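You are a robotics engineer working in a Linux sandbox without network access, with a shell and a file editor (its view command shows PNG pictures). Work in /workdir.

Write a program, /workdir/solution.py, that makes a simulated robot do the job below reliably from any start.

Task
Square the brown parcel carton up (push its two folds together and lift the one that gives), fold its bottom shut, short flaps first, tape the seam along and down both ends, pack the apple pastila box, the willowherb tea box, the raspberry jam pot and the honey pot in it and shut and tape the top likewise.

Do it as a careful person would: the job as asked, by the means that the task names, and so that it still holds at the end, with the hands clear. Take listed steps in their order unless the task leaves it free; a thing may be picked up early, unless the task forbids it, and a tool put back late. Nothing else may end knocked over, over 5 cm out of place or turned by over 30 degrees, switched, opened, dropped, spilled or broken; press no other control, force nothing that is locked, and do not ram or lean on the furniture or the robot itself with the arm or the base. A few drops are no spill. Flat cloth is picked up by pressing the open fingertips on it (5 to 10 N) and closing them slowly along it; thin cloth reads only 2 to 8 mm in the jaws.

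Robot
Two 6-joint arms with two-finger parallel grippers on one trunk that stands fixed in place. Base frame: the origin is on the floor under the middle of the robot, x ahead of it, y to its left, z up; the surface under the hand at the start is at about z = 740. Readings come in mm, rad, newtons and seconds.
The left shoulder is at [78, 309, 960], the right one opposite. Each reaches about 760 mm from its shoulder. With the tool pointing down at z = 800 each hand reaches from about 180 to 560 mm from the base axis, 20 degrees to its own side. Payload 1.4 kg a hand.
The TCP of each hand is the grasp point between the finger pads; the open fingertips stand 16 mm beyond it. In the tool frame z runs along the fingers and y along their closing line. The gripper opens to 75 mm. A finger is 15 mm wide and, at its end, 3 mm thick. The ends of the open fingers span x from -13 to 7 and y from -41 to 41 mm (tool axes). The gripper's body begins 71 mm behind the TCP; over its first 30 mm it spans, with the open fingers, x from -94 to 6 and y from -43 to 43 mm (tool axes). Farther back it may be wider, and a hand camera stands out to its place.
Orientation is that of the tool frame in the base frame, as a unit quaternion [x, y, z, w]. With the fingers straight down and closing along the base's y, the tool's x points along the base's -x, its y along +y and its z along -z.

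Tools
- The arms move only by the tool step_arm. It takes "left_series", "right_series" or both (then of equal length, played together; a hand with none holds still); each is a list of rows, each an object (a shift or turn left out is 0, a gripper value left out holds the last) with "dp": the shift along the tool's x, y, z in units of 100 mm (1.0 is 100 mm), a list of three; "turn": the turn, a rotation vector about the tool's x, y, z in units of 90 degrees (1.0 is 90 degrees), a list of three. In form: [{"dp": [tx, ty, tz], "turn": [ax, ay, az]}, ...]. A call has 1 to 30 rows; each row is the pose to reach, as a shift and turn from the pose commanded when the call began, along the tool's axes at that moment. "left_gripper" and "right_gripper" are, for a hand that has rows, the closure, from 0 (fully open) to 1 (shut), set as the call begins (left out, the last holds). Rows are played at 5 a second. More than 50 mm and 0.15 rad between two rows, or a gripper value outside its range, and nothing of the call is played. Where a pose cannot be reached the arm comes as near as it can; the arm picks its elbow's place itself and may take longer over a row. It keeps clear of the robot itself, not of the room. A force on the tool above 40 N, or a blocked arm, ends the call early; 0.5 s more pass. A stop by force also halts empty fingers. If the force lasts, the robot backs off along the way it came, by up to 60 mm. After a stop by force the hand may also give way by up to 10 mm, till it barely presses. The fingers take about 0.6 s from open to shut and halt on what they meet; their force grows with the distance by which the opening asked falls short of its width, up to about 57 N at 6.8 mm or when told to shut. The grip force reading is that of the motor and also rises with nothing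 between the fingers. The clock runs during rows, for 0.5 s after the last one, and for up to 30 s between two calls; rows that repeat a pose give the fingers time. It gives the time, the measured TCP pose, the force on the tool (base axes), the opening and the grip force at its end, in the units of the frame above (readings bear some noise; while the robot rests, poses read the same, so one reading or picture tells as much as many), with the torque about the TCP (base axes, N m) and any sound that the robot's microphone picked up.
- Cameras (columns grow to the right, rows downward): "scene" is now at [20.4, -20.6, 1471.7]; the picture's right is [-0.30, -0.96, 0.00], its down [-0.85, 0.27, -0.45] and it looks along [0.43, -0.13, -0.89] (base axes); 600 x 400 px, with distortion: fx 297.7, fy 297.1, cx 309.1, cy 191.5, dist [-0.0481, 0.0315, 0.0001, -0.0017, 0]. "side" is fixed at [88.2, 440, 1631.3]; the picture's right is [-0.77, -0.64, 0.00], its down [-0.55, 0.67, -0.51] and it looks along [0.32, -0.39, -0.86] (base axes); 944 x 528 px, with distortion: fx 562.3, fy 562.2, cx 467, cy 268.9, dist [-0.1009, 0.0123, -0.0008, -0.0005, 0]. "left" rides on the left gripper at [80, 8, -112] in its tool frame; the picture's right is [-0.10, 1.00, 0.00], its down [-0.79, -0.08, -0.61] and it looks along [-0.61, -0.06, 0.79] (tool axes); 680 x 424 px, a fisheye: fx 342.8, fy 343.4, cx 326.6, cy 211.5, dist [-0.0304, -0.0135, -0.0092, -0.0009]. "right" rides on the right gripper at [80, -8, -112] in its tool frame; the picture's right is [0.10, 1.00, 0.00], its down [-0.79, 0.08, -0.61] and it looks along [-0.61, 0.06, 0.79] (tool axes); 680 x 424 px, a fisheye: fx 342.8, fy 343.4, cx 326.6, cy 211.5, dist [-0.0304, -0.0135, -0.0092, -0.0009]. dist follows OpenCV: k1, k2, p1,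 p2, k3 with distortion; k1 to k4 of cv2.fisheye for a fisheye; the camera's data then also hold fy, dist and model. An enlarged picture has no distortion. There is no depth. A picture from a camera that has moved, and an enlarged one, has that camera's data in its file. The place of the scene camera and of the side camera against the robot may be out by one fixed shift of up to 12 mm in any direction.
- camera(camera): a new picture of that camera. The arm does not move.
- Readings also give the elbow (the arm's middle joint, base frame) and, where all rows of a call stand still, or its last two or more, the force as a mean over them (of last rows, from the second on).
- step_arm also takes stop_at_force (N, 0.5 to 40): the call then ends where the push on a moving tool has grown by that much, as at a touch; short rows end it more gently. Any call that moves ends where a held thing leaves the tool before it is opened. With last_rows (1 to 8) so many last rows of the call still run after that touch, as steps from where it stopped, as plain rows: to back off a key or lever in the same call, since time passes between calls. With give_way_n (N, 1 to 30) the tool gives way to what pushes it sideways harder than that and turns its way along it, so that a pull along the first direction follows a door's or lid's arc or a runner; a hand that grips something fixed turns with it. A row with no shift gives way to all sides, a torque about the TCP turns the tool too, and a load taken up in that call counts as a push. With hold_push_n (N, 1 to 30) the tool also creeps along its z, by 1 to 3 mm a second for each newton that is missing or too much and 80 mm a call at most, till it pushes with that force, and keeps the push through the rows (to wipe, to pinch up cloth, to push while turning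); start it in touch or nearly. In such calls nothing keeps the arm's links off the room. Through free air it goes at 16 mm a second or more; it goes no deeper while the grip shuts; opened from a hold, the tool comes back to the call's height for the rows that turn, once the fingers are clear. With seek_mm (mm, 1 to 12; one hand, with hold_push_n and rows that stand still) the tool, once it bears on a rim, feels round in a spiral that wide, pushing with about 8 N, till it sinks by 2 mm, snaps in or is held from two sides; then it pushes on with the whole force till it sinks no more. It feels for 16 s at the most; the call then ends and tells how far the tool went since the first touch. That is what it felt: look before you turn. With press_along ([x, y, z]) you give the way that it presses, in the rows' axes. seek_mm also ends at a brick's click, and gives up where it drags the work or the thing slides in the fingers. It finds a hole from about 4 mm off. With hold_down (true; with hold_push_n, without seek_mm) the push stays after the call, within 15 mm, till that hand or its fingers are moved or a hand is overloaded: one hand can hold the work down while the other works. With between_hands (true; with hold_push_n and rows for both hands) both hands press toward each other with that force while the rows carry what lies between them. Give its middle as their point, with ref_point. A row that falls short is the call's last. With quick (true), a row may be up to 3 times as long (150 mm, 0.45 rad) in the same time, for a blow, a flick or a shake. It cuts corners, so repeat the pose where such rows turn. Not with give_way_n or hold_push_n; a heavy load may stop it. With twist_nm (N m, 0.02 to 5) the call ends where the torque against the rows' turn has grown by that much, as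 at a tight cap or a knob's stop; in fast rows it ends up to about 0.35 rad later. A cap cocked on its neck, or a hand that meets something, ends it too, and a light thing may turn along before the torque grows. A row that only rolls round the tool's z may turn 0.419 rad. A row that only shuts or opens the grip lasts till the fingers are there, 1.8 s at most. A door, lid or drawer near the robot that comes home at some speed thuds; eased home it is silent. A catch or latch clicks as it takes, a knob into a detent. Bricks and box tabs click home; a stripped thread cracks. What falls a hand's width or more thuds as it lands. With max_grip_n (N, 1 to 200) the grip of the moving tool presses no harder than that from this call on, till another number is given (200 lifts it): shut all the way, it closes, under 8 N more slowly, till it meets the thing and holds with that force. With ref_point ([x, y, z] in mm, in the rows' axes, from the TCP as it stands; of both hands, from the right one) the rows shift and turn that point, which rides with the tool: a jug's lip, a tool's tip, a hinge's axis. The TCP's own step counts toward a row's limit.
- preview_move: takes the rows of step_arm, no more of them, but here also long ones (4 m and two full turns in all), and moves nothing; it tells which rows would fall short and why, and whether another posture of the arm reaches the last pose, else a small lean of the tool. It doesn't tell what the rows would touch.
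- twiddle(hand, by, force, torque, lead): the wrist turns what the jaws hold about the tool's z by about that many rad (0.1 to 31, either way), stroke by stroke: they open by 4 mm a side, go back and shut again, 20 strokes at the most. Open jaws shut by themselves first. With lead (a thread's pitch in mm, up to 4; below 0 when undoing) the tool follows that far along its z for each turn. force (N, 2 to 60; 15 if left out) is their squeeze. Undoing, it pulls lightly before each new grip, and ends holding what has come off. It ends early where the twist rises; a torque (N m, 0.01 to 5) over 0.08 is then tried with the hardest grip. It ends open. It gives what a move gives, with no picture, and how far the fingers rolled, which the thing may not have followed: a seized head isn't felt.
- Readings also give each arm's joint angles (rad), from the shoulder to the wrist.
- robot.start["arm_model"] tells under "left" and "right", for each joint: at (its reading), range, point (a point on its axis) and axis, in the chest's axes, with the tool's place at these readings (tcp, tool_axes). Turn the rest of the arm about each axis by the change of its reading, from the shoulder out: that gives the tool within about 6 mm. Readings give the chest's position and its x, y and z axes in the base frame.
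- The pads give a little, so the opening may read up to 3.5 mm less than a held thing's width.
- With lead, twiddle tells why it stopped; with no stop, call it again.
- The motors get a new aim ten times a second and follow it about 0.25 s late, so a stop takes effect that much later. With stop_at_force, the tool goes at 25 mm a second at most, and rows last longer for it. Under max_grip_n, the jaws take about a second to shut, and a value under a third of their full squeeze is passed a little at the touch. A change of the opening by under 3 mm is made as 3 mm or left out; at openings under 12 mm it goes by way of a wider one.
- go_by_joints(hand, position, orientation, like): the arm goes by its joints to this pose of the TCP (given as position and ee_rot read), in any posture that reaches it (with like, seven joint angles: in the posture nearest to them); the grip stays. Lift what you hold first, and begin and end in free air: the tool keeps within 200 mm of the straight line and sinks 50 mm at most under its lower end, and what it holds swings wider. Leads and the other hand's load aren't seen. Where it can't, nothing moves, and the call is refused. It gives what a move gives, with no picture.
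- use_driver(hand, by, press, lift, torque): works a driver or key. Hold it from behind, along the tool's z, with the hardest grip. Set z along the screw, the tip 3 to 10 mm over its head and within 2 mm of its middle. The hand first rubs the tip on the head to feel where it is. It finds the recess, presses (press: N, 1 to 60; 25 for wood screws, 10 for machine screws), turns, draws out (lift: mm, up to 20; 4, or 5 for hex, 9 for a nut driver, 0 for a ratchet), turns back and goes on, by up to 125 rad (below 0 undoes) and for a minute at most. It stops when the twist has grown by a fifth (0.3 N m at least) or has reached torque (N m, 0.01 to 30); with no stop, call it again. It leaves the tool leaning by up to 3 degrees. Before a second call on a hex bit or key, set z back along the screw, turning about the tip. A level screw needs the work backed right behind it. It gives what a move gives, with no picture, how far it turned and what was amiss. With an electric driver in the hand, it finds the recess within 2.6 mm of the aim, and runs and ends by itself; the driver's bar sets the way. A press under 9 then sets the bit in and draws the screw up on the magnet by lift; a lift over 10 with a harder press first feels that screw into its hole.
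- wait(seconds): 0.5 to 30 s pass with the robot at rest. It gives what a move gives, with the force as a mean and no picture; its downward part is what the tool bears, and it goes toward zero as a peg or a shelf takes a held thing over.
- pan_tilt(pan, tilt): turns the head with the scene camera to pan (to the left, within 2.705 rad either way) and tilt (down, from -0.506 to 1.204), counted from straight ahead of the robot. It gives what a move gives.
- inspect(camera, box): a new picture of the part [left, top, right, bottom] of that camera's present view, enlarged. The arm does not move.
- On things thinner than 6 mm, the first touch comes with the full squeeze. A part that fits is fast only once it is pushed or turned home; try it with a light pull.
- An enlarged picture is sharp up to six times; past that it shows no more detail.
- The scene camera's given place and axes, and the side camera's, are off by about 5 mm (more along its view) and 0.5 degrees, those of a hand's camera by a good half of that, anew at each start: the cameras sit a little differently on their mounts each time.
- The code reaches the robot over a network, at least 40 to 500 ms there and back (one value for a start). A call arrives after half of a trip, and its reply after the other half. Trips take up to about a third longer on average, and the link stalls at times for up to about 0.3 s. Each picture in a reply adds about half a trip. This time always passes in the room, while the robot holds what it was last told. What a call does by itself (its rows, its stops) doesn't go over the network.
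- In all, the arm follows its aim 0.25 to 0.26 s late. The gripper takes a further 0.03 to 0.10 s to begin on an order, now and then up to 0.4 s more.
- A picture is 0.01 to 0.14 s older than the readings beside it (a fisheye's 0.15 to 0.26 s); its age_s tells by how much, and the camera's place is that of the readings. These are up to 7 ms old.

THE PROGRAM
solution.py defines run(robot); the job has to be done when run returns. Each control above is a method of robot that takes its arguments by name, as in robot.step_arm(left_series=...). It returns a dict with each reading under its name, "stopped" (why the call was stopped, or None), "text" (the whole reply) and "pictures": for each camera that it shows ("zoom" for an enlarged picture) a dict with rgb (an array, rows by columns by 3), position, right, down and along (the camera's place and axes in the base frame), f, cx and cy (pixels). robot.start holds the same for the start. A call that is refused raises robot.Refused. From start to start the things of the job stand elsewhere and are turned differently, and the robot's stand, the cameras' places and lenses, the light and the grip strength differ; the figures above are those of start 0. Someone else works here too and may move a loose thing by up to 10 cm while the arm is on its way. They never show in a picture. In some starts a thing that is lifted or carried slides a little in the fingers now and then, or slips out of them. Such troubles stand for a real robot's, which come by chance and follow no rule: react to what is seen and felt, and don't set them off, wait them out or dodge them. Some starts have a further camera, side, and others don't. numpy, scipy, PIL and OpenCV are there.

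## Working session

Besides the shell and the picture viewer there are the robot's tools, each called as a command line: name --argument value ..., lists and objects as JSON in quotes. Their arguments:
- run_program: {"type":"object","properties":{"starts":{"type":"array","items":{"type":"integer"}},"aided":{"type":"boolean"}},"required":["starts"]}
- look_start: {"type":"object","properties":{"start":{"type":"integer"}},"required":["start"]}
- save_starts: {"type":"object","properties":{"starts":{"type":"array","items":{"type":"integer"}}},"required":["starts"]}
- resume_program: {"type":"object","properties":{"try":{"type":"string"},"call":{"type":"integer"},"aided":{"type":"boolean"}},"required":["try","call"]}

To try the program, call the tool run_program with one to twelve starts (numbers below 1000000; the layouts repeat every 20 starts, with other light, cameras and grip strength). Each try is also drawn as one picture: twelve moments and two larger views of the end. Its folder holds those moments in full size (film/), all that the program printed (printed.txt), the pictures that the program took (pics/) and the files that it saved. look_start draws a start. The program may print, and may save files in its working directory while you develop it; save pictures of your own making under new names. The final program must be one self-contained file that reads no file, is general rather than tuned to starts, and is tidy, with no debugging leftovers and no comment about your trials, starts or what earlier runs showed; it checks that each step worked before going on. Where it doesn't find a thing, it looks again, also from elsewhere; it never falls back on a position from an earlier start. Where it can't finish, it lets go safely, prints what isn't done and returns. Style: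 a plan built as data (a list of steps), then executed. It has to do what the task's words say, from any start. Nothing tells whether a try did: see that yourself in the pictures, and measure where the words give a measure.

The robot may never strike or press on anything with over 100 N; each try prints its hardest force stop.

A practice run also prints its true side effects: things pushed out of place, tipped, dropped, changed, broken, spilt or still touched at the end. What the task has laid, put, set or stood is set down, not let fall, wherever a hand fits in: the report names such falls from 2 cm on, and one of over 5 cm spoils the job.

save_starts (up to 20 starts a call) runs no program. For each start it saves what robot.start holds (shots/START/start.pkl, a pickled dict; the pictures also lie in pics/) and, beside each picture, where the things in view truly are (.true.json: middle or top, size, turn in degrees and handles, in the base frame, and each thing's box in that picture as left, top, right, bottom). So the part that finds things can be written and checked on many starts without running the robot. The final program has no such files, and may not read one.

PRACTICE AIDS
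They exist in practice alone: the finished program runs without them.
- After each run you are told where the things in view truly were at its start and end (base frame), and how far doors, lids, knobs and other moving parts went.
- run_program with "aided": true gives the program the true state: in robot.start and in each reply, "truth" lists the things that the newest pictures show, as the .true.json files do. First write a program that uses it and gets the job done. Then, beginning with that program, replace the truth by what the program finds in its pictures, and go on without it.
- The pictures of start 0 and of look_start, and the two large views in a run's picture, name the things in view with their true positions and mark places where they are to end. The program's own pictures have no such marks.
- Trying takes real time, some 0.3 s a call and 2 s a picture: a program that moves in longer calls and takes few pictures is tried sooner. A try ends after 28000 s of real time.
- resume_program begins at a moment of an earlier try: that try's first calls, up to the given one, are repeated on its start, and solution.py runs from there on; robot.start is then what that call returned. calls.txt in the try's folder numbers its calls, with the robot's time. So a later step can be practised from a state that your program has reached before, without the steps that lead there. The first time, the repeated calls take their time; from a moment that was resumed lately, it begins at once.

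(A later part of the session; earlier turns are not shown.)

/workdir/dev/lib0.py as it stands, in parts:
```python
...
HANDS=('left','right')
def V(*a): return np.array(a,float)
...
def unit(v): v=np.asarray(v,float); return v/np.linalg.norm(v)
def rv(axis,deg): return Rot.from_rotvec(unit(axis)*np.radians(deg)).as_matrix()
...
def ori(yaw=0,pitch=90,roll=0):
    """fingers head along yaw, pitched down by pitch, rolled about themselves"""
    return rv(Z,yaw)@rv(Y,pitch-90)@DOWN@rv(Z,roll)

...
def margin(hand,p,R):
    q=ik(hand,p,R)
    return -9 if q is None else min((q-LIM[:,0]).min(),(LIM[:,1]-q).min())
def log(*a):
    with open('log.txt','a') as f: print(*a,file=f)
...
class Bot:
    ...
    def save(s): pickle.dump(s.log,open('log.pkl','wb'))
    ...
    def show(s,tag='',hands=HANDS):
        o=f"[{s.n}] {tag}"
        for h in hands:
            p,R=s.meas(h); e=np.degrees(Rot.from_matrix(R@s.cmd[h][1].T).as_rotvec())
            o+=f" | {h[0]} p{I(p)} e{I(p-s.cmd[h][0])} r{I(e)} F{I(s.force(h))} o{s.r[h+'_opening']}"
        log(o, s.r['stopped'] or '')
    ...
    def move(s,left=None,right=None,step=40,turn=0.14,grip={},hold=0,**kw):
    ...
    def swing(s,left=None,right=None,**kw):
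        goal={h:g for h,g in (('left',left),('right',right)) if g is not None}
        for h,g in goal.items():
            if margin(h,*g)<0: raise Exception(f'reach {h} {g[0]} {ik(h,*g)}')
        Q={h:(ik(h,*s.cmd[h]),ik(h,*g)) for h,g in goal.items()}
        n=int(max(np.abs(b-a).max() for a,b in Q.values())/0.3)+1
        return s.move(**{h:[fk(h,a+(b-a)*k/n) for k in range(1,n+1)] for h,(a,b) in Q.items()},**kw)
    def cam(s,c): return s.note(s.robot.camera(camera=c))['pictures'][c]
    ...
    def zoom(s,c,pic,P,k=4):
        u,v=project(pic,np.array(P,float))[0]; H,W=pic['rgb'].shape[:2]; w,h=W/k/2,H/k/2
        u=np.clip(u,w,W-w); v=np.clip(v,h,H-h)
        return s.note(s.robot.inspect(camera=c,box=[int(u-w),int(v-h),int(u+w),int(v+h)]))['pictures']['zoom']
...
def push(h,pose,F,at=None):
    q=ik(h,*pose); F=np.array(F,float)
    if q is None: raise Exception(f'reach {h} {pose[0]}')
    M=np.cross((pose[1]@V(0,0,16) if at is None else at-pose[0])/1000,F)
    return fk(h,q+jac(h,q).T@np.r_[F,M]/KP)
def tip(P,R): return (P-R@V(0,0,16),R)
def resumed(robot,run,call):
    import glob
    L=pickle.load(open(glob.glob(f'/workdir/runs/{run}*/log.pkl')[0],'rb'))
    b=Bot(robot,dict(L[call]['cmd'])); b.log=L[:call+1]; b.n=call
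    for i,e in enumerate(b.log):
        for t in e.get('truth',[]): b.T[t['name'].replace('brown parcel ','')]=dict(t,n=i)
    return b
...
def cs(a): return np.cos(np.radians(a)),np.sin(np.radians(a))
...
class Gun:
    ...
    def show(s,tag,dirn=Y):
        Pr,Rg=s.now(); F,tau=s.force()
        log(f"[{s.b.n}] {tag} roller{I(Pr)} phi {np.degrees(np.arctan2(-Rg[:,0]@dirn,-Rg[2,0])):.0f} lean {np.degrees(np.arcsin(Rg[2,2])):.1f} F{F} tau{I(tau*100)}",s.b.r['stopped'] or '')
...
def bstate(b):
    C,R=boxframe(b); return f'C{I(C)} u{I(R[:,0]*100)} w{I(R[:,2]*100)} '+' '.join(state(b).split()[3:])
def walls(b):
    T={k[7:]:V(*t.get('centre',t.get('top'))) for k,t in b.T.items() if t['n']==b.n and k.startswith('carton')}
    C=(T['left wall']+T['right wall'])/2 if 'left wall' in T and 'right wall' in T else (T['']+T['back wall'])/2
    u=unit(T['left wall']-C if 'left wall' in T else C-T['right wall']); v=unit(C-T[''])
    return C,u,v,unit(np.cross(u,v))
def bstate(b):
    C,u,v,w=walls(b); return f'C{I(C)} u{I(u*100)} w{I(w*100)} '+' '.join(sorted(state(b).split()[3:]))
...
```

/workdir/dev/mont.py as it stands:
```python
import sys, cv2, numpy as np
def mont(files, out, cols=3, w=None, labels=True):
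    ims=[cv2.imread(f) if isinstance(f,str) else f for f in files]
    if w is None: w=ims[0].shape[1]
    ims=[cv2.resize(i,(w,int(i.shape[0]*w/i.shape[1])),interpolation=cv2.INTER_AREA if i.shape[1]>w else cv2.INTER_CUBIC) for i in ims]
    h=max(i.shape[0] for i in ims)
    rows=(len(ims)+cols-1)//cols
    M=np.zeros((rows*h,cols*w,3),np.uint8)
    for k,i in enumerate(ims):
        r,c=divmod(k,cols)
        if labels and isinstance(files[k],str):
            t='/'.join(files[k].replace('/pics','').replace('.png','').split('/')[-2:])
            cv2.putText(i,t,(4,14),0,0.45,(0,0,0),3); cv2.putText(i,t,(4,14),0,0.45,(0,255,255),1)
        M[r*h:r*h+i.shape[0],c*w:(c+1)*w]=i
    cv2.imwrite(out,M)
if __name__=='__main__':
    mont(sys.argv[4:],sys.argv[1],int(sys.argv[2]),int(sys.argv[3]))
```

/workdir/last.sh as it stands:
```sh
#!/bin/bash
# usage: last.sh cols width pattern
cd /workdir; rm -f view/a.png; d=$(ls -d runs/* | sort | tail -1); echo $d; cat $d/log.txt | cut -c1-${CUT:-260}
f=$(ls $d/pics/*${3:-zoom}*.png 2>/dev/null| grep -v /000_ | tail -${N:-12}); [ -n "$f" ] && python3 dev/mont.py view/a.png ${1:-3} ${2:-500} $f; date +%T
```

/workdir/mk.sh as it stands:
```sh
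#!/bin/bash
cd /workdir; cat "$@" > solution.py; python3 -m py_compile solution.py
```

resume_program --try "031_start1" --call 63 --aided true

```text
start 1: the program ran to its end; ended at 185 s after 25 calls; force stops 0; side effects: parcel back bottom is still touched; parcel front bottom is still touched; picture: runs/032_start1/film.png
truly, at the start (base frame, mm): brown parcel carton middle [449.0, -173.0, 742.0], turned -90.0 degrees; apple pastila box middle [503.0, 98.0, 765.0], turned -104.0 degrees; brown parcel carton inside top [404.0, -173.0, 813.0], turned -90.0 degrees; willowherb tea box middle [584.0, 79.0, 783.0], turned -104.0 degrees; raspberry jam pot middle [428.0, 162.0, 785.0], turned -104.0 degrees; honey pot middle [407.0, 76.0, 785.0], turned -104.0 degrees; brown parcel carton left bottom flap middle [366.0, -143.0, 748.0], turned to 0.0 degrees (shut 90.0, open 0.0); brown parcel carton front bottom flap middle [362.0, -173.0, 742.0], turned to 0.0 degrees (shut 90.0, open 0.0); brown parcel carton left wall middle [449.0, -143.0, 748.0], turned to 2.0 degrees (shut 90.0, open 0.0); brown parcel carton back bottom flap middle [362.0, -313.0, 751.0], turned to 0.0 degrees (shut 90.0, open 0.0); brown parcel carton back wall middle [448.0, -313.0, 751.0], turned to 178.0 degrees (shut 90.0, open 0.0); brown parcel carton left top flap middle [531.0, -143.0, 748.0], turned to 0.0 degrees (shut 90.0, open 0.0); brown parcel carton front top flap middle [535.0, -174.0, 742.0], turned to 0.0 degrees (shut 90.0, open 0.0); brown parcel carton back top flap middle [535.0, -313.0, 751.0], turned to 0.0 degrees (shut 90.0, open 0.0); parcel goods board middle [495.0, 100.0, 744.0], turned -104.0 degrees
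truly, at the end (base frame, mm): brown parcel carton middle [354.0, -212.0, 861.0], turned -88.0 degrees; apple pastila box middle [503.0, 98.0, 765.0], turned -104.0 degrees; brown parcel carton inside top [426.0, -209.0, 905.0], turned -88.0 degrees; willowherb tea box middle [584.0, 79.0, 783.0], turned -104.0 degrees; raspberry jam pot middle [428.0, 162.0, 785.0], turned -104.0 degrees; honey pot middle [407.0, 76.0, 785.0], turned -104.0 degrees; brown parcel carton front bottom flap middle [359.0, -212.0, 947.0], turned to 6.5 degrees (shut 90.0, open 0.0); brown parcel carton back bottom flap middle [495.0, -206.0, 947.0], turned to 5.8 degrees (shut 90.0, open 0.0); brown parcel carton left bottom flap middle [424.0, -139.0, 924.0], turned to 62.1 degrees (shut 90.0, open 0.0); brown parcel carton right bottom flap middle [429.0, -278.0, 923.0], turned to 65.2 degrees (shut 90.0, open 0.0); brown parcel carton back wall middle [498.0, -206.0, 861.0], turned to 89.9 degrees (shut 90.0, open 0.0); brown parcel carton left wall middle [422.0, -107.0, 861.0], turned to 90.1 degrees (shut 90.0, open 0.0); brown parcel carton right wall middle [431.0, -311.0, 861.0], turned to 90.1 degrees (shut 90.0, open 0.0); brown parcel carton front top flap middle [350.0, -212.0, 775.0], turned to -6.2 degrees (shut 90.0, open 0.0); brown parcel carton back top flap middle [491.0, -206.0, 775.0], turned to 10.4 degrees (shut 90.0, open 0.0); brown parcel carton right top flap middle [430.0, -311.0, 778.0], turned to -0.1 degrees (shut 90.0, open 0.0)
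truly, parts that move: brown parcel carton left bottom flap turns from 90 (shut) to 0 (open) degrees: 0 at the start, 0 to 120.9 on the way, 62.1 at the end; brown parcel carton front bottom flap turns from 90 (shut) to 0 (open) degrees: 0 at the start, 0 to 6.5 on the way, 6.5 at the end; brown parcel carton left wall turns from 90 (shut) to 0 (open) degrees: 2 at the start, 2 to 91.4 on the way, 90.1 at the end; brown parcel carton back bottom flap turns from 90 (shut) to 0 (open) degrees: 0 at the start, -2.6 to 6.2 on the way, 5.8 at the end; brown parcel carton back wall turns from 90 (shut) to 0 (open) degrees: 178 at the start, 88.6 to 178 on the way, 89.9 at the end; brown parcel carton left top flap turns from 90 (shut) to 0 (open) degrees: 0 at the start, 0 to 0 on the way, 0 at the end; brown parcel carton front top flap turns from 90 (shut) to 0 (open) degrees: 0 at the start, -6.2 to 0.7 on the way, -6.2 at the end; brown parcel carton back top flap turns from 90 (shut) to 0 (open) degrees: 0 at the start, 0 to 10.4 on the way, 10.4 at the end
```

```bash
cd /workdir && N=2 CUT=200 ./last.sh 2 520
```

```text
runs/032_start1
[66]  | l p(414,-87,957) e(-1,0,-14) r(1,1,0) F(-1,0,-1) o0.0 | r p(436,-329,910) e(2,-3,5) r(-1,-1,0) F(0,-1,1) o0.0 
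C(431,-212,861) u(-7,100,0) w(0,0,-100) bbf=-2 btf=1 lw=87 rbf=65 rw=87
[67] 15 | l p(420,-103,972) e(3,13,2) r(1,0,1) F(-3,6,-1) o0.0 | r p(438,-322,904) e(4,-9,-2) r(-1,-1,-1) F(1,-2,0) o0.0 
C(433,-208,862) u(-6,100,0) w(-1,0,-100) bbf=-2 btf=1 lbf=9 lw=87 rbf=65 rw=87
[68] 35 | l p(425,-113,969) e(7,19,6) r(1,-1,1) F(-4,7,0) o0.0 | r p(438,-323,903) e(5,-10,-2) r(-1,-1,-1) F(2,-4,1) o0.0 
C(436,-210,861) u(-3,100,0) w(0,0,-100) bbf=-2 btf=1 lbf=18 lw=90 rbf=65 rw=90
[69] 55 | l p(426,-128,961) e(7,17,11) r(1,-1,1) F(-2,5,3) o0.0 | r p(438,-323,903) e(5,-11,-2) r(-2,-1,-1) F(1,-2,-1) o0.0 
C(436,-210,861) u(-3,100,0) w(0,0,-100) bbf=-2 btf=1 lbf=37 lw=90 rbf=65 rw=90
[70] 75 | l p(426,-139,950) e(7,13,16) r(0,-1,1) F(-1,4,2) o0.0 | r p(438,-323,903) e(5,-11,-2) r(-2,-1,-1) F(3,-3,2) o0.0 
C(436,-210,861) u(-3,100,0) w(0,0,-100) bbf=-2 lbf=56 lw=90 rbf=65 rw=90
[71] 90 | l p(427,-144,941) e(7,10,21) r(0,-2,1) F(0,2,5) o0.0 | r p(439,-323,903) e(5,-11,-2) r(-2,-1,-1) F(1,-3,1) o0.0 
C(436,-210,861) u(-3,100,0) w(0,0,-100) bbf=-2 lbf=67 lw=90 rbf=65 rw=90
[72] 110 | l p(428,-148,926) e(8,3,24) r(-2,-2,0) F(-1,2,6) o0.0 | r p(439,-323,903) e(5,-11,-2) r(-2,-1,-1) F(2,-4,1) o0.0 
C(436,-210,861) u(-3,100,0) w(0,0,-100) bbf=-2 lbf=86 lw=90 rbf=65 rw=90
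[73] 130 | l p(428,-152,910) e(9,-10,22) r(-3,-3,0) F(1,0,3) o0.0 | r p(439,-323,903) e(5,-11,-2) r(-2,-1,-1) F(1,-2,0) o0.0 
C(436,-210,861) u(-3,100,0) w(0,0,-100) bbf=-2 lbf=104 lw=90 rbf=65 rw=90
[74] 145 | l p(427,-146,893) e(9,-14,15) r(-3,-3,0) F(2,-2,3) o0.0 | r p(439,-321,903) e(5,-8,-2) r(-2,-1,0) F(1,-3,0) o0.0 
C(435,-208,861) u(-4,100,0) w(0,0,-100) bbf=-1 lbf=121 lw=90 rbf=65 rw=90
171.4 C(434,-203,861) u(-2,100,0) w(0,0,-100) bbf=-1 btf=1 lbf=62 lw=88 rbf=65 rw=88
C(432,-202,861) u(-1,100,0) w(0,0,-100) bbf=-1 lbf=62 lw=88 rbf=65 rw=88
[77]  | l p(334,-190,1014) e(2,0,-4) r(1,1,0) F(2,-2,2) o0.0 | r p(520,-215,1018) e(-3,-3,0) r(-1,0,0) F(-5,1,-2) o0.0 
[78]  | l p(337,-192,968) e(0,-2,-7) r(1,1,0) F(3,-4,2) o0.0 | r p(523,-215,973) e(5,-3,-2) r(-1,0,0) F(3,0,2) o0.0 
C(432,-202,861) u(-1,100,0) w(0,0,-100) bbf=1 btf=1 ftf=1 lbf=62 lw=88 rbf=65 rw=88
[79] 5 | l p(349,-191,975) e(-13,0,0) r(0,1,-1) F(-4,3,-2) o0.0 | r p(503,-214,974) e(9,-2,-1) r(-1,-2,0) F(6,-1,1) o0.0 
C(418,-201,861) u(1,100,0) w(0,0,-100) bbf=4 btf=1 fbf=4 ftf=1 lbf=62 lw=89 rbf=65 rw=89
[80] 15 | l p(352,-192,975) e(-19,-1,2) r(0,2,-2) F(-6,6,-2) o0.0 | r p(500,-214,975) e(15,-3,1) r(-1,-3,0) F(7,-2,2) o0.0 
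C(418,-202,861) u(1,100,0) w(0,0,-100) bbf=6 btf=1 fbf=6 ftf=1 lbf=62 lw=90 rbf=65 rw=90
[81] 25 | l p(352,-193,975) e(-27,-2,5) r(0,3,-3) F(-7,4,0) o0.0 | r p(499,-215,976) e(23,-3,6) r(-1,-5,0) F(7,0,1) o0.0 
C(418,-202,861) u(1,100,0) w(0,0,-100) bbf=6 btf=1 fbf=6 ftf=1 lbf=62 lw=90 rbf=65 rw=90
[82] 35 | l p(352,-196,974) e(-35,-5,9) r(0,4,-4) F(-10,6,1) o0.0 | r p(498,-215,977) e(30,-4,12) r(-1,-7,0) F(8,-1,2) o0.0 
C(416,-204,861) u(0,100,0) w(0,0,-100) bbf=6 btf=1 fbf=6 ftf=1 lbf=62 lw=90 rbf=65 rw=90
[84] 45 | l p(352,-198,974) e(-41,-8,14) r(-1,5,-5) F(-9,5,2) o0.0 | r p(498,-217,977) e(36,-5,17) r(-1,-9,-1) F(9,0,4) o0.0 
C(416,-206,861) u(-1,100,0) w(0,0,-100) bbf=6 btf=1 fbf=6 ftf=1 lbf=62 lw=90 rbf=65 rw=90
[85] 60 | l p(352,-203,974) e(-50,-12,25) r(-2,5,-6) F(-10,5,5) o0.0 | r p(497,-218,978) e(44,-6,29) r(-1,-12,-1) F(10,0,5) o0.0 
C(415,-209,861) u(-4,100,0) w(0,0,-100) bbf=6 btf=2 fbf=6 lbf=62 lw=90 rbf=65 rw=90
[86] 75 | l p(356,-204,973) e(-51,-13,36) r(-3,6,-6) F(-9,4,8) o0.0 | r p(501,-217,978) e(53,-6,41) r(-1,-15,-1) F(9,-1,9) o0.0 
C(418,-210,861) u(-4,100,0) w(0,0,-100) bbf=6 btf=4 fbf=6 ftf=-2 lbf=62 lw=90 rbf=65 rw=90
[87] 90 | l p(363,-208,970) e(-46,-17,47) r(-4,4,-6) F(-8,3,12) o0.0 | r p(509,-217,978) e(63,-6,55) r(-1,-19,-1) F(9,-1,10) o0.0 
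C(426,-209,861) u(-4,100,0) w(0,0,-100) bbf=6 btf=10 fbf=6 ftf=-6 lbf=62 lw=90 rbf=65 rw=90
09:33:40
```

View /workdir/view/a.png

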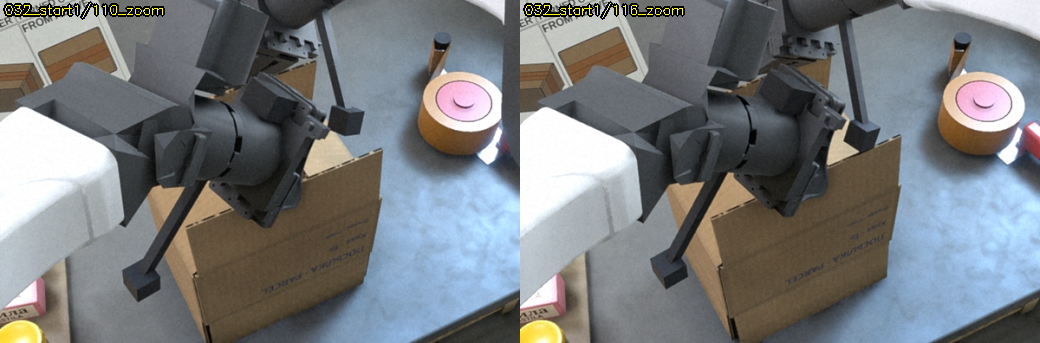

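```bash
cd /workdir
cat > dev/e20.py <<'E'
def run(robot):
    b=resumed(robot,'031',49); p=b.cam('scene')
    C,u,v,w=walls(b); SG={'left':1,'right':-1}
    f=unit(v-Z); n=unit(v+Z)
    def hand(sg,lean=40):
        c,s=cs(lean); z=f*c-u*sg*s; x=u*sg*c+f*s
        return np.c_[x,np.cross(z,x),z]
    def inner(du,dv,dz,g,F=(0,0,0)):
        return {h:push(h,tip(C+u*sg*du+v*dv+Z*(50.5+dz)+n*g/2,hand(sg)),-u*sg*F[0]+v*F[1]+Z*F[2]) for h,sg in SG.items()}
    def jaws(g): return {h:1-g/75 for h in HANDS}
    b.move(**{h:(b.cmd[h][0]+u*sg*20+Z*60,None) for h,sg in SG.items()})
    b.swing(**inner(150,48,45,75),grip=jaws(75)); b.show(); log(bstate(b))
    for du,dz,F in ((115,45,(0,0,0)),(98,45,(1,0,0)),(85,42,(3,0,-1)),(70,32,(3,0,-2.5)),(58,15,(2,0,-4)),(55,-3,(0,0,-4))):
        b.move(**inner(du,48,dz,75,F),step=10); b.show(du); log(bstate(b))
        if du in(115,55): b.zoom('scene',p,C+Z*50,2.5)
    for g in (58,42,26):
        b.move(**inner(55,48,-3,g,(0,-1,-5)),grip=jaws(g),step=10); b.show(g); log(bstate(b))
    b.zoom('scene',p,C+Z*50,2.5)
    for a in (45,60,75):
        c,s=cs(a); dv=70-48*s+3.5*c-18.4; dz=48*c+3.5*s-18.4
        b.move(**inner(55,dv,dz,26,(0,-2.5*c,-2.5*s)),step=10); b.show(a); log(bstate(b))
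    b.move(**inner(65,-30,50,26),step=15); b.show(); log(bstate(b))
    b.move(**inner(130,-30,100,26),step=25); b.show(); log(bstate(b))
    b.zoom('scene',p,C+Z*50,2.5)
    b.save()
E
./mk.sh dev/lib0.py dev/e20.py; sed -n 47,51p runs/031_start1/calls.txt; python3 dev/dry.py 1 031 49 2>&1 | tail -3 | cut -c1-250
```

```text
47 95.0 s step_arm
48 96.5 s step_arm
49 96.7 s camera
50 98.3 s step_arm
51 99.7 s step_arm
    if margin(h,*g)<0: raise Exception(f'reach {h} {g[0]} {ik(h,*g)}')
                       ^^^^^^^^^^^^^^^^^^^^^^^^^^^^^^^^^^^^^^^^^^^^^^^
Exception: reach right [ 503.3 -364.6  990.4] [-0.4  0.3  1.7  0.8  0.6 -2.1]
```

```bash
cd /workdir && cat > /tmp/q.py <<'E'
exec(open('dev/lib0.py').read())
C=V(428,-206,861)
for yaw in (0,-10):
 u=rv(Z,yaw)@Y; v=rv(Z,yaw)@X
 for beta in (35,45,52):
  c,s=cs(beta); f=v*s-Z*c; n=v*c+Z*s
  for fl in (1,-1):
   o=f'{yaw} b{beta} fl{fl}: '
   for lean in (25,32,40):
    for h,sg in (('left',1),('right',-1)):
        c,s=cs(lean); z=f*c-u*sg*s; x=(u*sg*c+f*s)*fl; R=np.c_[x,np.cross(z,x),z]
        o+=f' {h[0]}{lean}:%.2f'%min(margin(h,*tip(C+u*sg*du+v*dv+Z*(50+dz)+n*g/2,R)) for du,dv,dz,g in((150,48,45,75),(55,48,0,75),(55,5,0,26)))
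   print(o)
E
python3 /tmp/q.py
```

```text
0 b35 fl1:  l25:0.70 r25:0.23 l32:0.96 r32:0.14 l40:1.03 r40:0.00
0 b35 fl-1:  l25:-0.17 r25:0.69 l32:-0.14 r32:0.61 l40:-0.12 r40:0.46
0 b45 fl1:  l25:1.03 r25:0.24 l32:0.99 r32:0.14 l40:0.97 r40:-0.00
0 b45 fl-1:  l25:-0.10 r25:0.68 l32:-0.06 r32:0.68 l40:-0.03 r40:0.56
0 b52 fl1:  l25:0.97 r25:0.25 l32:0.94 r32:0.16 l40:0.91 r40:0.01
0 b52 fl-1:  l25:-0.04 r25:0.59 l32:0.00 r32:0.62 l40:0.03 r40:0.50
-10 b35 fl1:  l25:0.58 r25:0.40 l32:0.83 r32:0.32 l40:0.87 r40:0.21
-10 b35 fl-1:  l25:0.00 r25:0.53 l32:0.03 r32:0.58 l40:0.04 r40:0.64
-10 b45 fl1:  l25:0.87 r25:0.40 l32:0.85 r32:0.33 l40:0.83 r40:0.22
-10 b45 fl-1:  l25:0.06 r25:0.53 l32:0.09 r32:0.57 l40:0.10 r40:0.60
-10 b52 fl1:  l25:0.83 r25:0.40 l32:0.81 r32:0.34 l40:0.79 r40:0.23
-10 b52 fl-1:  l25:0.11 r25:0.44 l32:0.13 r32:0.48 l40:0.15 r40:0.55
```

```bash
cd /workdir && sed -i 's/c,s=cs(lean); z=/c,s=cs(lean if sg>0 else 33); z=/' dev/e20.py && ./mk.sh dev/lib0.py dev/e20.py; python3 dev/dry.py 1 031 49 2>&1 | tail -3 | cut -c1-250
```

```text
    if margin(h,p,R)<0.0: s.save(); raise Exception(f'reach {h} {p} {ik(h,p,R)}')
                                    ^^^^^^^^^^^^^^^^^^^^^^^^^^^^^^^^^^^^^^^^^^^^^
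Exception: reach right [ 406.  -346.4 1029.3] [-0.4 -0.2  2.   0.9  0.7 -2.1]
```

```bash
cd /workdir && sed -i 's/inner(130,-30,100,26)/inner(90,0,110,26)/' dev/e20.py && ./mk.sh dev/lib0.py dev/e20.py; python3 dev/dry.py 1 031 49 2>&1 | tail -3 | cut -c1-250
```

```text
dry ok
```

resume_program --try "031_start1" --call 49 --aided true

```text
start 1: the program ran to its end; ended at 124 s after 21 calls; force stops 0; side effects: none; picture: runs/033_start1/film.png
truly, at the start (base frame, mm): brown parcel carton middle [449.0, -173.0, 742.0], turned -90.0 degrees; apple pastila box middle [503.0, 98.0, 765.0], turned -104.0 degrees; brown parcel carton inside top [404.0, -173.0, 813.0], turned -90.0 degrees; willowherb tea box middle [584.0, 79.0, 783.0], turned -104.0 degrees; raspberry jam pot middle [428.0, 162.0, 785.0], turned -104.0 degrees; honey pot middle [407.0, 76.0, 785.0], turned -104.0 degrees; brown parcel carton left bottom flap middle [366.0, -143.0, 748.0], turned to 0.0 degrees (shut 90.0, open 0.0); brown parcel carton front bottom flap middle [362.0, -173.0, 742.0], turned to 0.0 degrees (shut 90.0, open 0.0); brown parcel carton left wall middle [449.0, -143.0, 748.0], turned to 2.0 degrees (shut 90.0, open 0.0); brown parcel carton back bottom flap middle [362.0, -313.0, 751.0], turned to 0.0 degrees (shut 90.0, open 0.0); brown parcel carton back wall middle [448.0, -313.0, 751.0], turned to 178.0 degrees (shut 90.0, open 0.0); brown parcel carton left top flap middle [531.0, -143.0, 748.0], turned to 0.0 degrees (shut 90.0, open 0.0); brown parcel carton front top flap middle [535.0, -174.0, 742.0], turned to 0.0 degrees (shut 90.0, open 0.0); brown parcel carton back top flap middle [535.0, -313.0, 751.0], turned to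 0.0 degrees (shut 90.0, open 0.0); parcel goods board middle [495.0, 100.0, 744.0], turned -104.0 degrees
truly, at the end (base frame, mm): brown parcel carton middle [329.0, -200.0, 861.0], turned -55.0 degrees; apple pastila box middle [503.0, 98.0, 765.0], turned -104.0 degrees; brown parcel carton inside top [388.0, -159.0, 906.0], turned -55.0 degrees; willowherb tea box middle [584.0, 79.0, 783.0], turned -104.0 degrees; raspberry jam pot middle [428.0, 162.0, 785.0], turned -104.0 degrees; honey pot middle [407.0, 76.0, 785.0], turned -104.0 degrees; brown parcel carton right bottom flap middle [458.0, -273.0, 944.0], turned to 1.3 degrees (shut 90.0, open 0.0); brown parcel carton left bottom flap middle [344.0, -113.0, 943.0], turned to 12.1 degrees (shut 90.0, open 0.0); brown parcel carton back bottom flap middle [471.0, -179.0, 948.0], turned to -0.3 degrees (shut 90.0, open 0.0); brown parcel carton front bottom flap middle [324.0, -204.0, 947.0], turned to -10.2 degrees (shut 90.0, open 0.0); brown parcel carton right wall middle [458.0, -274.0, 861.0], turned to 63.0 degrees (shut 90.0, open 0.0); brown parcel carton left wall middle [343.0, -106.0, 861.0], turned to 63.0 degrees (shut 90.0, open 0.0); brown parcel carton back wall middle [471.0, -179.0, 861.0], turned to 117.0 degrees (shut 90.0, open 0.0); brown parcel carton right top flap middle [458.0, -274.0, 779.0], turned to -1.3 degrees (shut 90.0, open 0.0); brown parcel carton left top flap middle [343.0, -106.0, 779.0], turned to -0.3 degrees (shut 90.0, open 0.0); brown parcel carton back top flap middle [470.0, -179.0, 775.0], turned to 1.3 degrees (shut 90.0, open 0.0)
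truly, parts that move: brown parcel carton left bottom flap turns from 90 (shut) to 0 (open) degrees: 0 at the start, 0 to 28.8 on the way, 12.1 at the end; brown parcel carton front bottom flap turns from 90 (shut) to 0 (open) degrees: 0 at the start, -23.8 to 0 on the way, -10.2 at the end; brown parcel carton left wall turns from 90 (shut) to 0 (open) degrees: 2 at the start, 2 to 91.4 on the way, 63 at the end; brown parcel carton back bottom flap turns from 90 (shut) to 0 (open) degrees: 0 at the start, -4.7 to 0.2 on the way, -0.3 at the end; brown parcel carton back wall turns from 90 (shut) to 0 (open) degrees: 178 at the start, 88.6 to 178 on the way, 117 at the end; brown parcel carton left top flap turns from 90 (shut) to 0 (open) degrees: 0 at the start, -0.3 to 0 on the way, -0.3 at the end; brown parcel carton front top flap turns from 90 (shut) to 0 (open) degrees: 0 at the start, -4.9 to 1.9 on the way, 0.5 at the end; brown parcel carton back top flap turns from 90 (shut) to 0 (open) degrees: 0 at the start, 0 to 4.6 on the way, 1.3 at the end
```

```bash
cd /workdir && N=4 CUT=200 ./last.sh 2 520
```

```text
runs/033_start1
[52]  | l p(483,-40,986) e(-2,3,-6) r(0,1,0) F(-1,1,1) o75.0 | r p(503,-367,986) e(0,-4,-5) r(0,1,-1) F(0,-1,1) o75.0 
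C(428,-206,861) u(-5,100,0) w(0,0,-100) btf=1 lw=89 rw=89
[53] 115 | l p(488,-76,996) e(1,2,3) r(0,-1,0) F(-1,2,-1) o75.0 | r p(502,-329,988) e(1,-1,-4) r(0,1,0) F(1,0,-1) o75.0 
C(428,-206,861) u(-5,100,0) w(0,0,-100) btf=1 lw=89 rw=89
[55] 98 | l p(490,-89,994) e(4,12,0) r(1,0,1) F(-2,4,-1) o75.0 | r p(501,-315,989) e(3,-10,-3) r(-1,0,-1) F(2,-3,0) o75.0 
C(428,-202,861) u(-5,100,0) w(0,0,-100) btf=1 lbf=5 lw=84 rbf=7 rw=84
[56] 85 | l p(485,-110,989) e(5,13,2) r(2,-1,2) F(-1,2,2) o75.0 | r p(497,-297,982) e(6,-14,0) r(-2,-1,-2) F(-1,-1,1) o74.9 
C(440,-201,861) u(-51,86,0) w(0,0,-100) bbf=-1 btf=1 fbf=-3 lbf=9 lw=56 rbf=6 rw=56
[57] 70 | l p(483,-122,983) e(8,11,22) r(-1,-2,1) F(-3,9,3) o74.9 | r p(503,-291,984) e(19,-22,21) r(-3,-5,-3) F(1,-5,4) o74.7 
C(446,-202,861) u(-56,83,0) w(0,0,-100) bbf=-3 btf=1 fbf=-8 lbf=14 lw=47 rbf=7 rw=47
[58] 58 | l p(484,-129,967) e(11,5,42) r(-3,-3,2) F(-3,6,7) o74.7 | r p(509,-288,978) e(32,-25,43) r(-3,-10,-3) F(1,-6,10) o74.5 
C(450,-202,861) u(-59,81,0) w(0,0,-100) bbf=-4 btf=2 fbf=-15 lbf=22 lw=42 rbf=8 rw=42
[59] 55 | l p(488,-132,964) e(12,-8,62) r(-6,-5,0) F(-4,6,11) o74.7 | r p(512,-286,976) e(33,-16,59) r(-1,-11,-2) F(-3,-5,14) o74.3 
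C(458,-200,861) u(-58,81,0) w(2,1,-100) bbf=-3 btf=5 fbf=-20 lbf=25 lw=38 rbf=6 rtf=-2 rw=38
[61] 58 | l p(488,-134,954) e(27,-11,70) r(-9,-7,2) F(1,3,10) o57.2 | r p(510,-287,970) e(46,-17,69) r(-2,-15,-2) F(0,-7,14) o57.6 
C(466,-200,861) u(-58,82,0) w(2,1,-100) bbf=-2 btf=4 fbf=-24 lbf=29 lw=37 rbf=4 rtf=-2 rw=37
[62] 42 | l p(485,-133,949) e(29,-11,70) r(-9,-7,2) F(0,4,12) o42.0 | r p(513,-288,972) e(55,-18,77) r(-3,-18,-1) F(2,-4,12) o42.4 
C(466,-200,861) u(-58,82,0) w(0,0,-100) bbf=-2 fbf=-23 ftf=-5 lbf=28 lw=38 rbf=5 rtf=-1 rw=38
[63] 26 | l p(481,-132,946) e(31,-9,72) r(-9,-8,3) F(-2,6,9) o26.0 | r p(516,-291,977) e(64,-21,86) r(-4,-21,-1) F(1,-4,12) o27.4 
C(466,-204,861) u(-58,82,0) w(0,0,-100) bbf=-3 fbf=-19 ftf=-4 lbf=24 lw=37 rbf=5 rtf=-1 rw=37
[65] 45 | l p(444,-136,939) e(13,1,13) r(-2,-2,2) F(0,2,2) o26.4 | r p(467,-291,957) e(31,-22,28) r(-4,-8,-4) F(4,-5,4) o25.8 
C(439,-206,865) u(-66,75,0) w(7,6,-100) bbf=-4 fbf=-23 ftf=2 lbf=25 lw=35 rbf=7 rtf=-1 rw=35
[66] 60 | l p(440,-138,938) e(16,-3,24) r(-3,-3,2) F(1,2,4) o26.2 | r p(463,-291,957) e(34,-22,37) r(-3,-9,-4) F(3,-5,8) o25.8 
C(436,-206,865) u(-66,75,0) w(7,6,-100) bbf=-5 fbf=-23 ftf=2 lbf=25 lw=35 rbf=8 rtf=-1 rw=35
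[67] 75 | l p(439,-139,938) e(19,-6,36) r(-5,-4,2) F(1,2,4) o26.0 | r p(463,-292,959) e(38,-21,50) r(-3,-11,-3) F(2,-6,10) o25.6 
C(436,-206,866) u(-67,75,0) w(8,8,-99) bbf=-5 fbf=-24 lbf=26 lw=35 rbf=8 rtf=-1 rw=35
[68]  | l p(397,-125,965) e(2,7,-15) r(2,1,0) F(0,0,0) o26.4 | r p(405,-290,971) e(2,-8,-8) r(-1,1,-2) F(0,-1,-1) o26.2 
C(386,-200,874) u(-65,76,-3) w(14,8,-99) bbf=-4 btf=1 fbf=-14 lbf=12 lw=39 rbf=7 rtf=-1 rw=39
[69]  | l p(421,-106,1029) e(-3,-1,-11) r(1,0,0) F(-1,1,-2) o26.4 | r p(434,-305,1037) e(0,1,-2) r(0,0,-1) F(-1,2,-2) o26.4 
C(400,-190,861) u(-56,83,0) w(0,0,-100) btf=1 fbf=-10 lbf=12 lw=63 rbf=1 rtf=-1 rw=63
09:37:07
```

View /workdir/view/a.png

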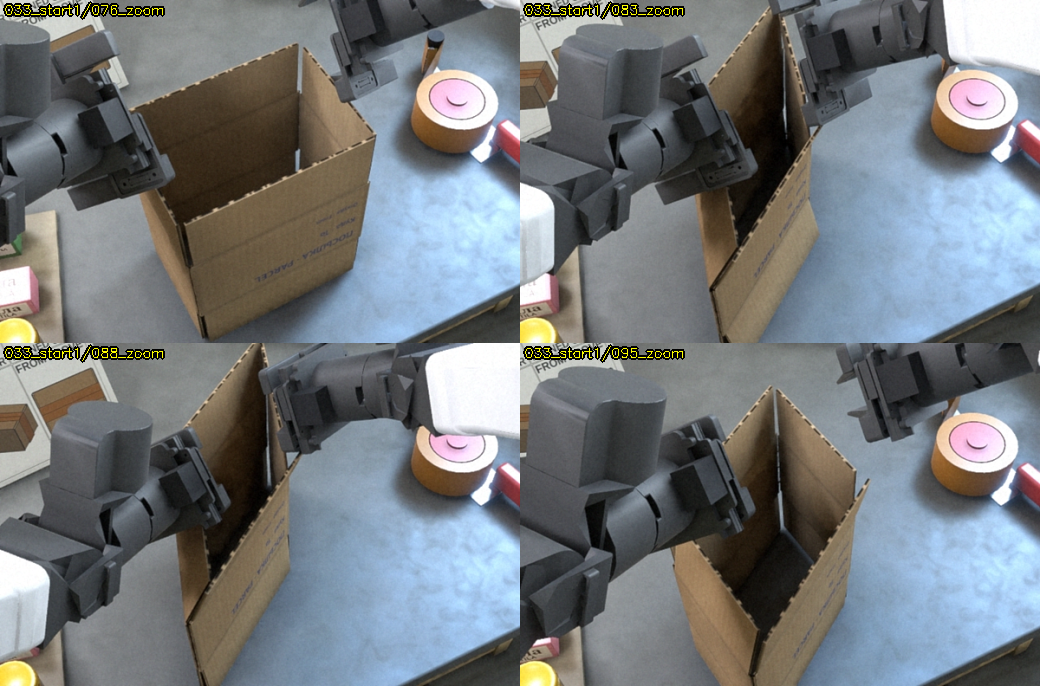

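```bash
cd /workdir && python3 - <<'E'
s=open('dev/e20.py').read()
s=s.replace("resumed(robot,'031',49)","resumed(robot,'032',76)")
a=s.index("    b.move(**{h:(b.cmd"); b=s.index("    for g in (58")
s=s[:a]+"""    b.swing(**inner(105,48,90,75),grip=jaws(75)); b.show(); log(bstate(b))
    for du,dz,F in ((75,45,(0,0,0)),(65,20,(0,0,0)),(60,10,(0,0,-2)),(58,-3,(0,0,-3))):
        b.move(**inner(du,48,dz,75,F),step=10); b.show(du); log(bstate(b))
        if du in(75,58): b.zoom('scene',p,C+Z*50,2.5)
"""+s[b:].replace('inner(55','inner(58')
open('dev/e21.py','w').write(s)
E
./mk.sh dev/lib0.py dev/e21.py; python3 dev/dry.py 1 032 76 2>&1 | tail -3 | cut -c1-250
```

```text
dry ok
```

resume_program --try "032_start1" --call 76 --aided true

```text
start 1: the program ran to its end; ended at 198 s after 18 calls; force stops 0; side effects: none; picture: runs/034_start1/film.png
truly, at the start (base frame, mm): brown parcel carton middle [449.0, -173.0, 742.0], turned -90.0 degrees; apple pastila box middle [503.0, 98.0, 765.0], turned -104.0 degrees; brown parcel carton inside top [404.0, -173.0, 813.0], turned -90.0 degrees; willowherb tea box middle [584.0, 79.0, 783.0], turned -104.0 degrees; raspberry jam pot middle [428.0, 162.0, 785.0], turned -104.0 degrees; honey pot middle [407.0, 76.0, 785.0], turned -104.0 degrees; brown parcel carton left bottom flap middle [366.0, -143.0, 748.0], turned to 0.0 degrees (shut 90.0, open 0.0); brown parcel carton front bottom flap middle [362.0, -173.0, 742.0], turned to 0.0 degrees (shut 90.0, open 0.0); brown parcel carton left wall middle [449.0, -143.0, 748.0], turned to 2.0 degrees (shut 90.0, open 0.0); brown parcel carton back bottom flap middle [362.0, -313.0, 751.0], turned to 0.0 degrees (shut 90.0, open 0.0);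 brown parcel carton back wall middle [448.0, -313.0, 751.0], turned to 178.0 degrees (shut 90.0, open 0.0); brown parcel carton left top flap middle [531.0, -143.0, 748.0], turned to 0.0 degrees (shut 90.0, open 0.0); brown parcel carton front top flap middle [535.0, -174.0, 742.0], turned to 0.0 degrees (shut 90.0, open 0.0); brown parcel carton back top flap middle [535.0, -313.0, 751.0], turned to 0.0 degrees (shut 90.0, open 0.0); parcel goods board middle [495.0, 100.0, 744.0], turned -104.0 degrees
truly, at the end (base frame, mm): brown parcel carton middle [285.0, -201.0, 861.0], turned -87.0 degrees; apple pastila box middle [503.0, 98.0, 765.0], turned -104.0 degrees; brown parcel carton inside top [356.0, -197.0, 906.0], turned -87.0 degrees; willowherb tea box middle [584.0, 79.0, 783.0], turned -104.0 degrees; raspberry jam pot middle [428.0, 162.0, 785.0], turned -104.0 degrees; honey pot middle [407.0, 76.0, 785.0], turned -104.0 degrees; brown parcel carton back bottom flap middle [423.0, -197.0, 947.0], turned to 8.9 degrees (shut 90.0, open 0.0); brown parcel carton left bottom flap middle [352.0, -129.0, 925.0], turned to 62.4 degrees (shut 90.0, open 0.0); brown parcel carton right bottom flap middle [361.0, -266.0, 914.0], turned to 80.7 degrees (shut 90.0, open 0.0); brown parcel carton left wall middle [351.0, -97.0, 861.0], turned to 88.4 degrees (shut 90.0, open 0.0); brown parcel carton right wall middle [363.0, -301.0, 861.0], turned to 88.4 degrees (shut 90.0, open 0.0); brown parcel carton front bottom flap middle [285.0, -201.0, 948.0], turned to -0.5 degrees (shut 90.0, open 0.0); brown parcel carton back wall middle [428.0, -197.0, 861.0], turned to 91.6 degrees (shut 90.0, open 0.0); brown parcel carton left top flap middle [351.0, -97.0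, 779.0], turned to 0.0 degrees (shut 90.0, open 0.0); brown parcel carton right top flap middle [362.0, -301.0, 779.0], turned to -0.1 degrees (shut 90.0, open 0.0); brown parcel carton back top flap middle [429.0, -197.0, 775.0], turned to -0.6 degrees (shut 90.0, open 0.0)
truly, parts that move: brown parcel carton left bottom flap turns from 90 (shut) to 0 (open) degrees: 0 at the start, 0 to 120.9 on the way, 62.4 at the end; brown parcel carton front bottom flap turns from 90 (shut) to 0 (open) degrees: 0 at the start, -0.5 to 0 on the way, -0.5 at the end; brown parcel carton left wall turns from 90 (shut) to 0 (open) degrees: 2 at the start, 2 to 90.1 on the way, 88.4 at the end; brown parcel carton back bottom flap turns from 90 (shut) to 0 (open) degrees: 0 at the start, -1.5 to 23 on the way, 8.9 at the end; brown parcel carton back wall turns from 90 (shut) to 0 (open) degrees: 178 at the start, 89.9 to 178 on the way, 91.6 at the end; brown parcel carton left top flap turns from 90 (shut) to 0 (open) degrees: 0 at the start, 0 to 0 on the way, 0 at the end; brown parcel carton front top flap turns from 90 (shut) to 0 (open) degrees: 0 at the start, 0 to 0.5 on the way, 0.5 at the end; brown parcel carton back top flap turns from 90 (shut) to 0 (open) degrees: 0 at the start, -4 to 1.1 on the way, -0.6 at the end
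```

```bash
cd /workdir && N=4 CUT=200 ./last.sh 2 520
```

```text
runs/034_start1
[78]  | l p(495,-90,1029) e(-1,-3,-9) r(0,1,0) F(3,-3,2) o75.0 | r p(500,-320,1032) e(0,-4,-5) r(0,1,-1) F(2,-1,0) o75.0 
C(432,-202,861) u(-1,100,0) w(0,0,-100) bbf=-1 btf=1 lbf=62 lw=88 rbf=65 rw=88
[79] 75 | l p(498,-114,1000) e(2,2,7) r(0,0,0) F(-1,1,0) o75.0 | r p(501,-288,991) e(1,-2,-1) r(0,0,0) F(1,-1,1) o75.0 
C(432,-202,861) u(-1,100,0) w(0,0,-100) bbf=-1 btf=1 lbf=62 lw=88 rbf=65 rw=88
[81] 65 | l p(498,-124,976) e(2,2,9) r(0,-1,0) F(0,1,1) o75.0 | r p(500,-277,973) e(1,-1,6) r(0,-1,0) F(0,0,1) o75.0 
C(432,-202,861) u(-1,100,0) w(0,0,-100) bbf=-1 btf=1 lbf=62 lw=88 rbf=65 rw=88
[82] 60 | l p(496,-125,957) e(6,0,21) r(-2,-2,0) F(-2,2,1) o75.0 | r p(499,-273,959) e(9,-1,17) r(0,-3,1) F(0,-1,2) o74.9 
C(432,-202,861) u(-1,100,0) w(0,0,-100) bbf=-1 btf=1 lbf=71 lw=88 rbf=83 rw=88
[83] 58 | l p(496,-128,945) e(10,-5,33) r(-3,-4,0) F(-1,0,5) o74.9 | r p(499,-273,946) e(13,-2,23) r(0,-5,1) F(0,0,4) o74.9 
C(432,-202,861) u(-1,100,0) w(0,0,-100) bbf=-1 btf=1 lbf=91 lw=88 rbf=105 rw=88
[85] 58 | l p(495,-130,941) e(28,-13,57) r(-6,-8,1) F(4,0,6) o58.0 | r p(498,-273,943) e(34,-2,43) r(0,-11,1) F(1,-1,6) o58.0 
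C(432,-202,861) u(-2,100,0) w(0,0,-100) bbf=7 lbf=88 lw=87 rbf=100 rw=87
[86] 42 | l p(494,-131,940) e(33,-15,62) r(-8,-9,1) F(2,-1,6) o40.7 | r p(497,-273,943) e(39,-2,48) r(0,-12,1) F(2,-2,7) o40.3 
C(430,-202,861) u(-2,100,0) w(0,0,-100) bbf=15 btf=-1 lbf=78 lw=87 rbf=89 rw=87
[87] 26 | l p(490,-132,940) e(35,-16,67) r(-8,-10,1) F(3,0,11) o26.6 | r p(493,-273,941) e(40,-2,52) r(0,-12,0) F(1,-2,12) o27.7 
C(426,-202,861) u(-2,100,0) w(0,0,-100) bbf=21 btf=-4 lbf=74 lw=87 rbf=88 rw=87
   >> ['stopped in row 2 (right hand): the held thing left the tool; the commanded pose is now the measured one']
[89] 45 | l p(489,-132,946) e(0,0,0) r(0,0,0) F(0,-1,1) o26.2 | r p(490,-273,950) e(0,0,0) r(0,0,0) F(0,0,2) o25.3 stopped in row 2 (right hand): the held thing left the tool; the commanded pose is no
C(426,-202,865) u(-2,100,0) w(6,0,-100) bbf=21 btf=-2 lbf=75 lw=87 rbf=88 rw=87
[90] 60 | l p(446,-130,939) e(16,-3,25) r(-3,-3,1) F(4,-1,3) o26.0 | r p(448,-272,942) e(18,-3,23) r(0,-5,0) F(0,-1,5) o24.5 
C(382,-200,861) u(-2,100,0) w(0,0,-100) bbf=22 btf=-3 lbf=75 lw=87 rbf=88 rw=87
[91] 75 | l p(446,-131,938) e(20,-6,36) r(-4,-5,1) F(2,0,5) o26.2 | r p(447,-271,942) e(21,-2,33) r(0,-7,0) F(2,-3,9) o25.1 
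C(382,-200,861) u(-2,100,0) w(0,0,-100) bbf=23 btf=-3 lbf=76 lw=87 rbf=88 rw=87
[92]  | l p(398,-124,968) e(-4,1,-12) r(2,2,-1) F(1,-1,-1) o26.2 | r p(398,-274,966) e(-6,1,-14) r(0,3,0) F(0,1,-2) o27.0 
C(340,-201,871) u(0,100,0) w(15,0,-99) bbf=10 btf=-1 lbf=63 lw=88 rbf=83 rw=88
[93]  | l p(425,-102,1022) e(-6,-2,-18) r(2,3,-1) F(-2,2,-2) o26.0 | r p(428,-300,1031) e(-6,1,-8) r(0,3,0) F(-3,0,-1) o27.0 
C(357,-199,861) u(-6,100,0) w(0,0,-100) bbf=9 btf=-1 lbf=62 lw=88 rbf=81 rw=88
09:39:22
```

View /workdir/view/a.png

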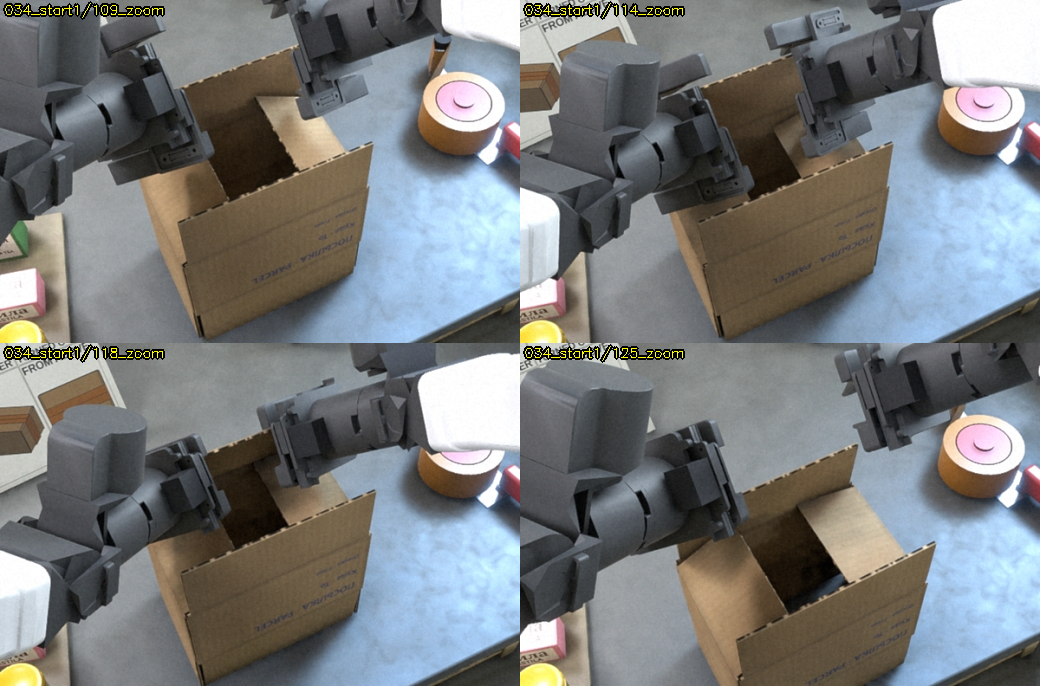

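```bash
cd /workdir && cat > dev/e22.py <<'E'
def run(robot):
    b=resumed(robot,'032',76); p=b.cam('scene')
    C,u,v,w=walls(b); RR=rv(X,25)@ori(0,68)
    def B(beta,du=62,r=42,Fv=0,lean=65):
        c,s=cs(beta); f=v*s-Z*c; c,s=cs(lean); z=f*c-u*s; x=u*c+f*s
        H=C+u*du+v*71.75+Z*50.5
        return push('left',tip(H-f*r,np.c_[x,np.cross(z,x),z]),-Z*Fv,at=H)
    def A(du,dz,F=0): return push('right',tip(C+u*du-v*15+Z*(50.5+dz),RR),-Z*F)
    b.swing(left=B(0,125,55),right=A(-75,90),grip={'left':.3}); b.show(); log(bstate(b))
    b.move(left=B(0),right=A(-65,45),step=15); b.show(); log(bstate(b))
    b.move(grip={'left':1},hold=2); b.show(); log(bstate(b)); b.zoom('scene',p,C+Z*50,2.5)
    b.move(left=B(6,Fv=1),right=A(-58,-3,3),step=10); b.show(); log(bstate(b))
    b.move(left=B(18,Fv=4),step=10); b.show(); log(bstate(b)); b.zoom('scene',p,C+Z*50,2.5)
    b.move(right=A(-55,55),step=15); b.show(); log(bstate(b))
    b.move(right=[A(60,55),A(60,25)],step=25); b.show(); log(bstate(b))
    b.move(right=A(55,-3,3),step=10); b.show(); log(bstate(b))
    b.move(left=B(35,Fv=4),step=10); b.show(); log(bstate(b)); b.zoom('scene',p,C+Z*50,2.5)
    b.move(right=A(-20,95),step=25); b.show(); log(bstate(b))
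    for a in (50,65,80):
        b.move(left=B(a,Fv=3),step=10); b.show(a); log(bstate(b))
    b.zoom('scene',p,C+Z*50,2.5)
    b.save()
E
./mk.sh dev/lib0.py dev/e22.py; python3 dev/dry.py 1 032 76 2>&1 | tail -3 | cut -c1-250
```

```text
dry ok
```

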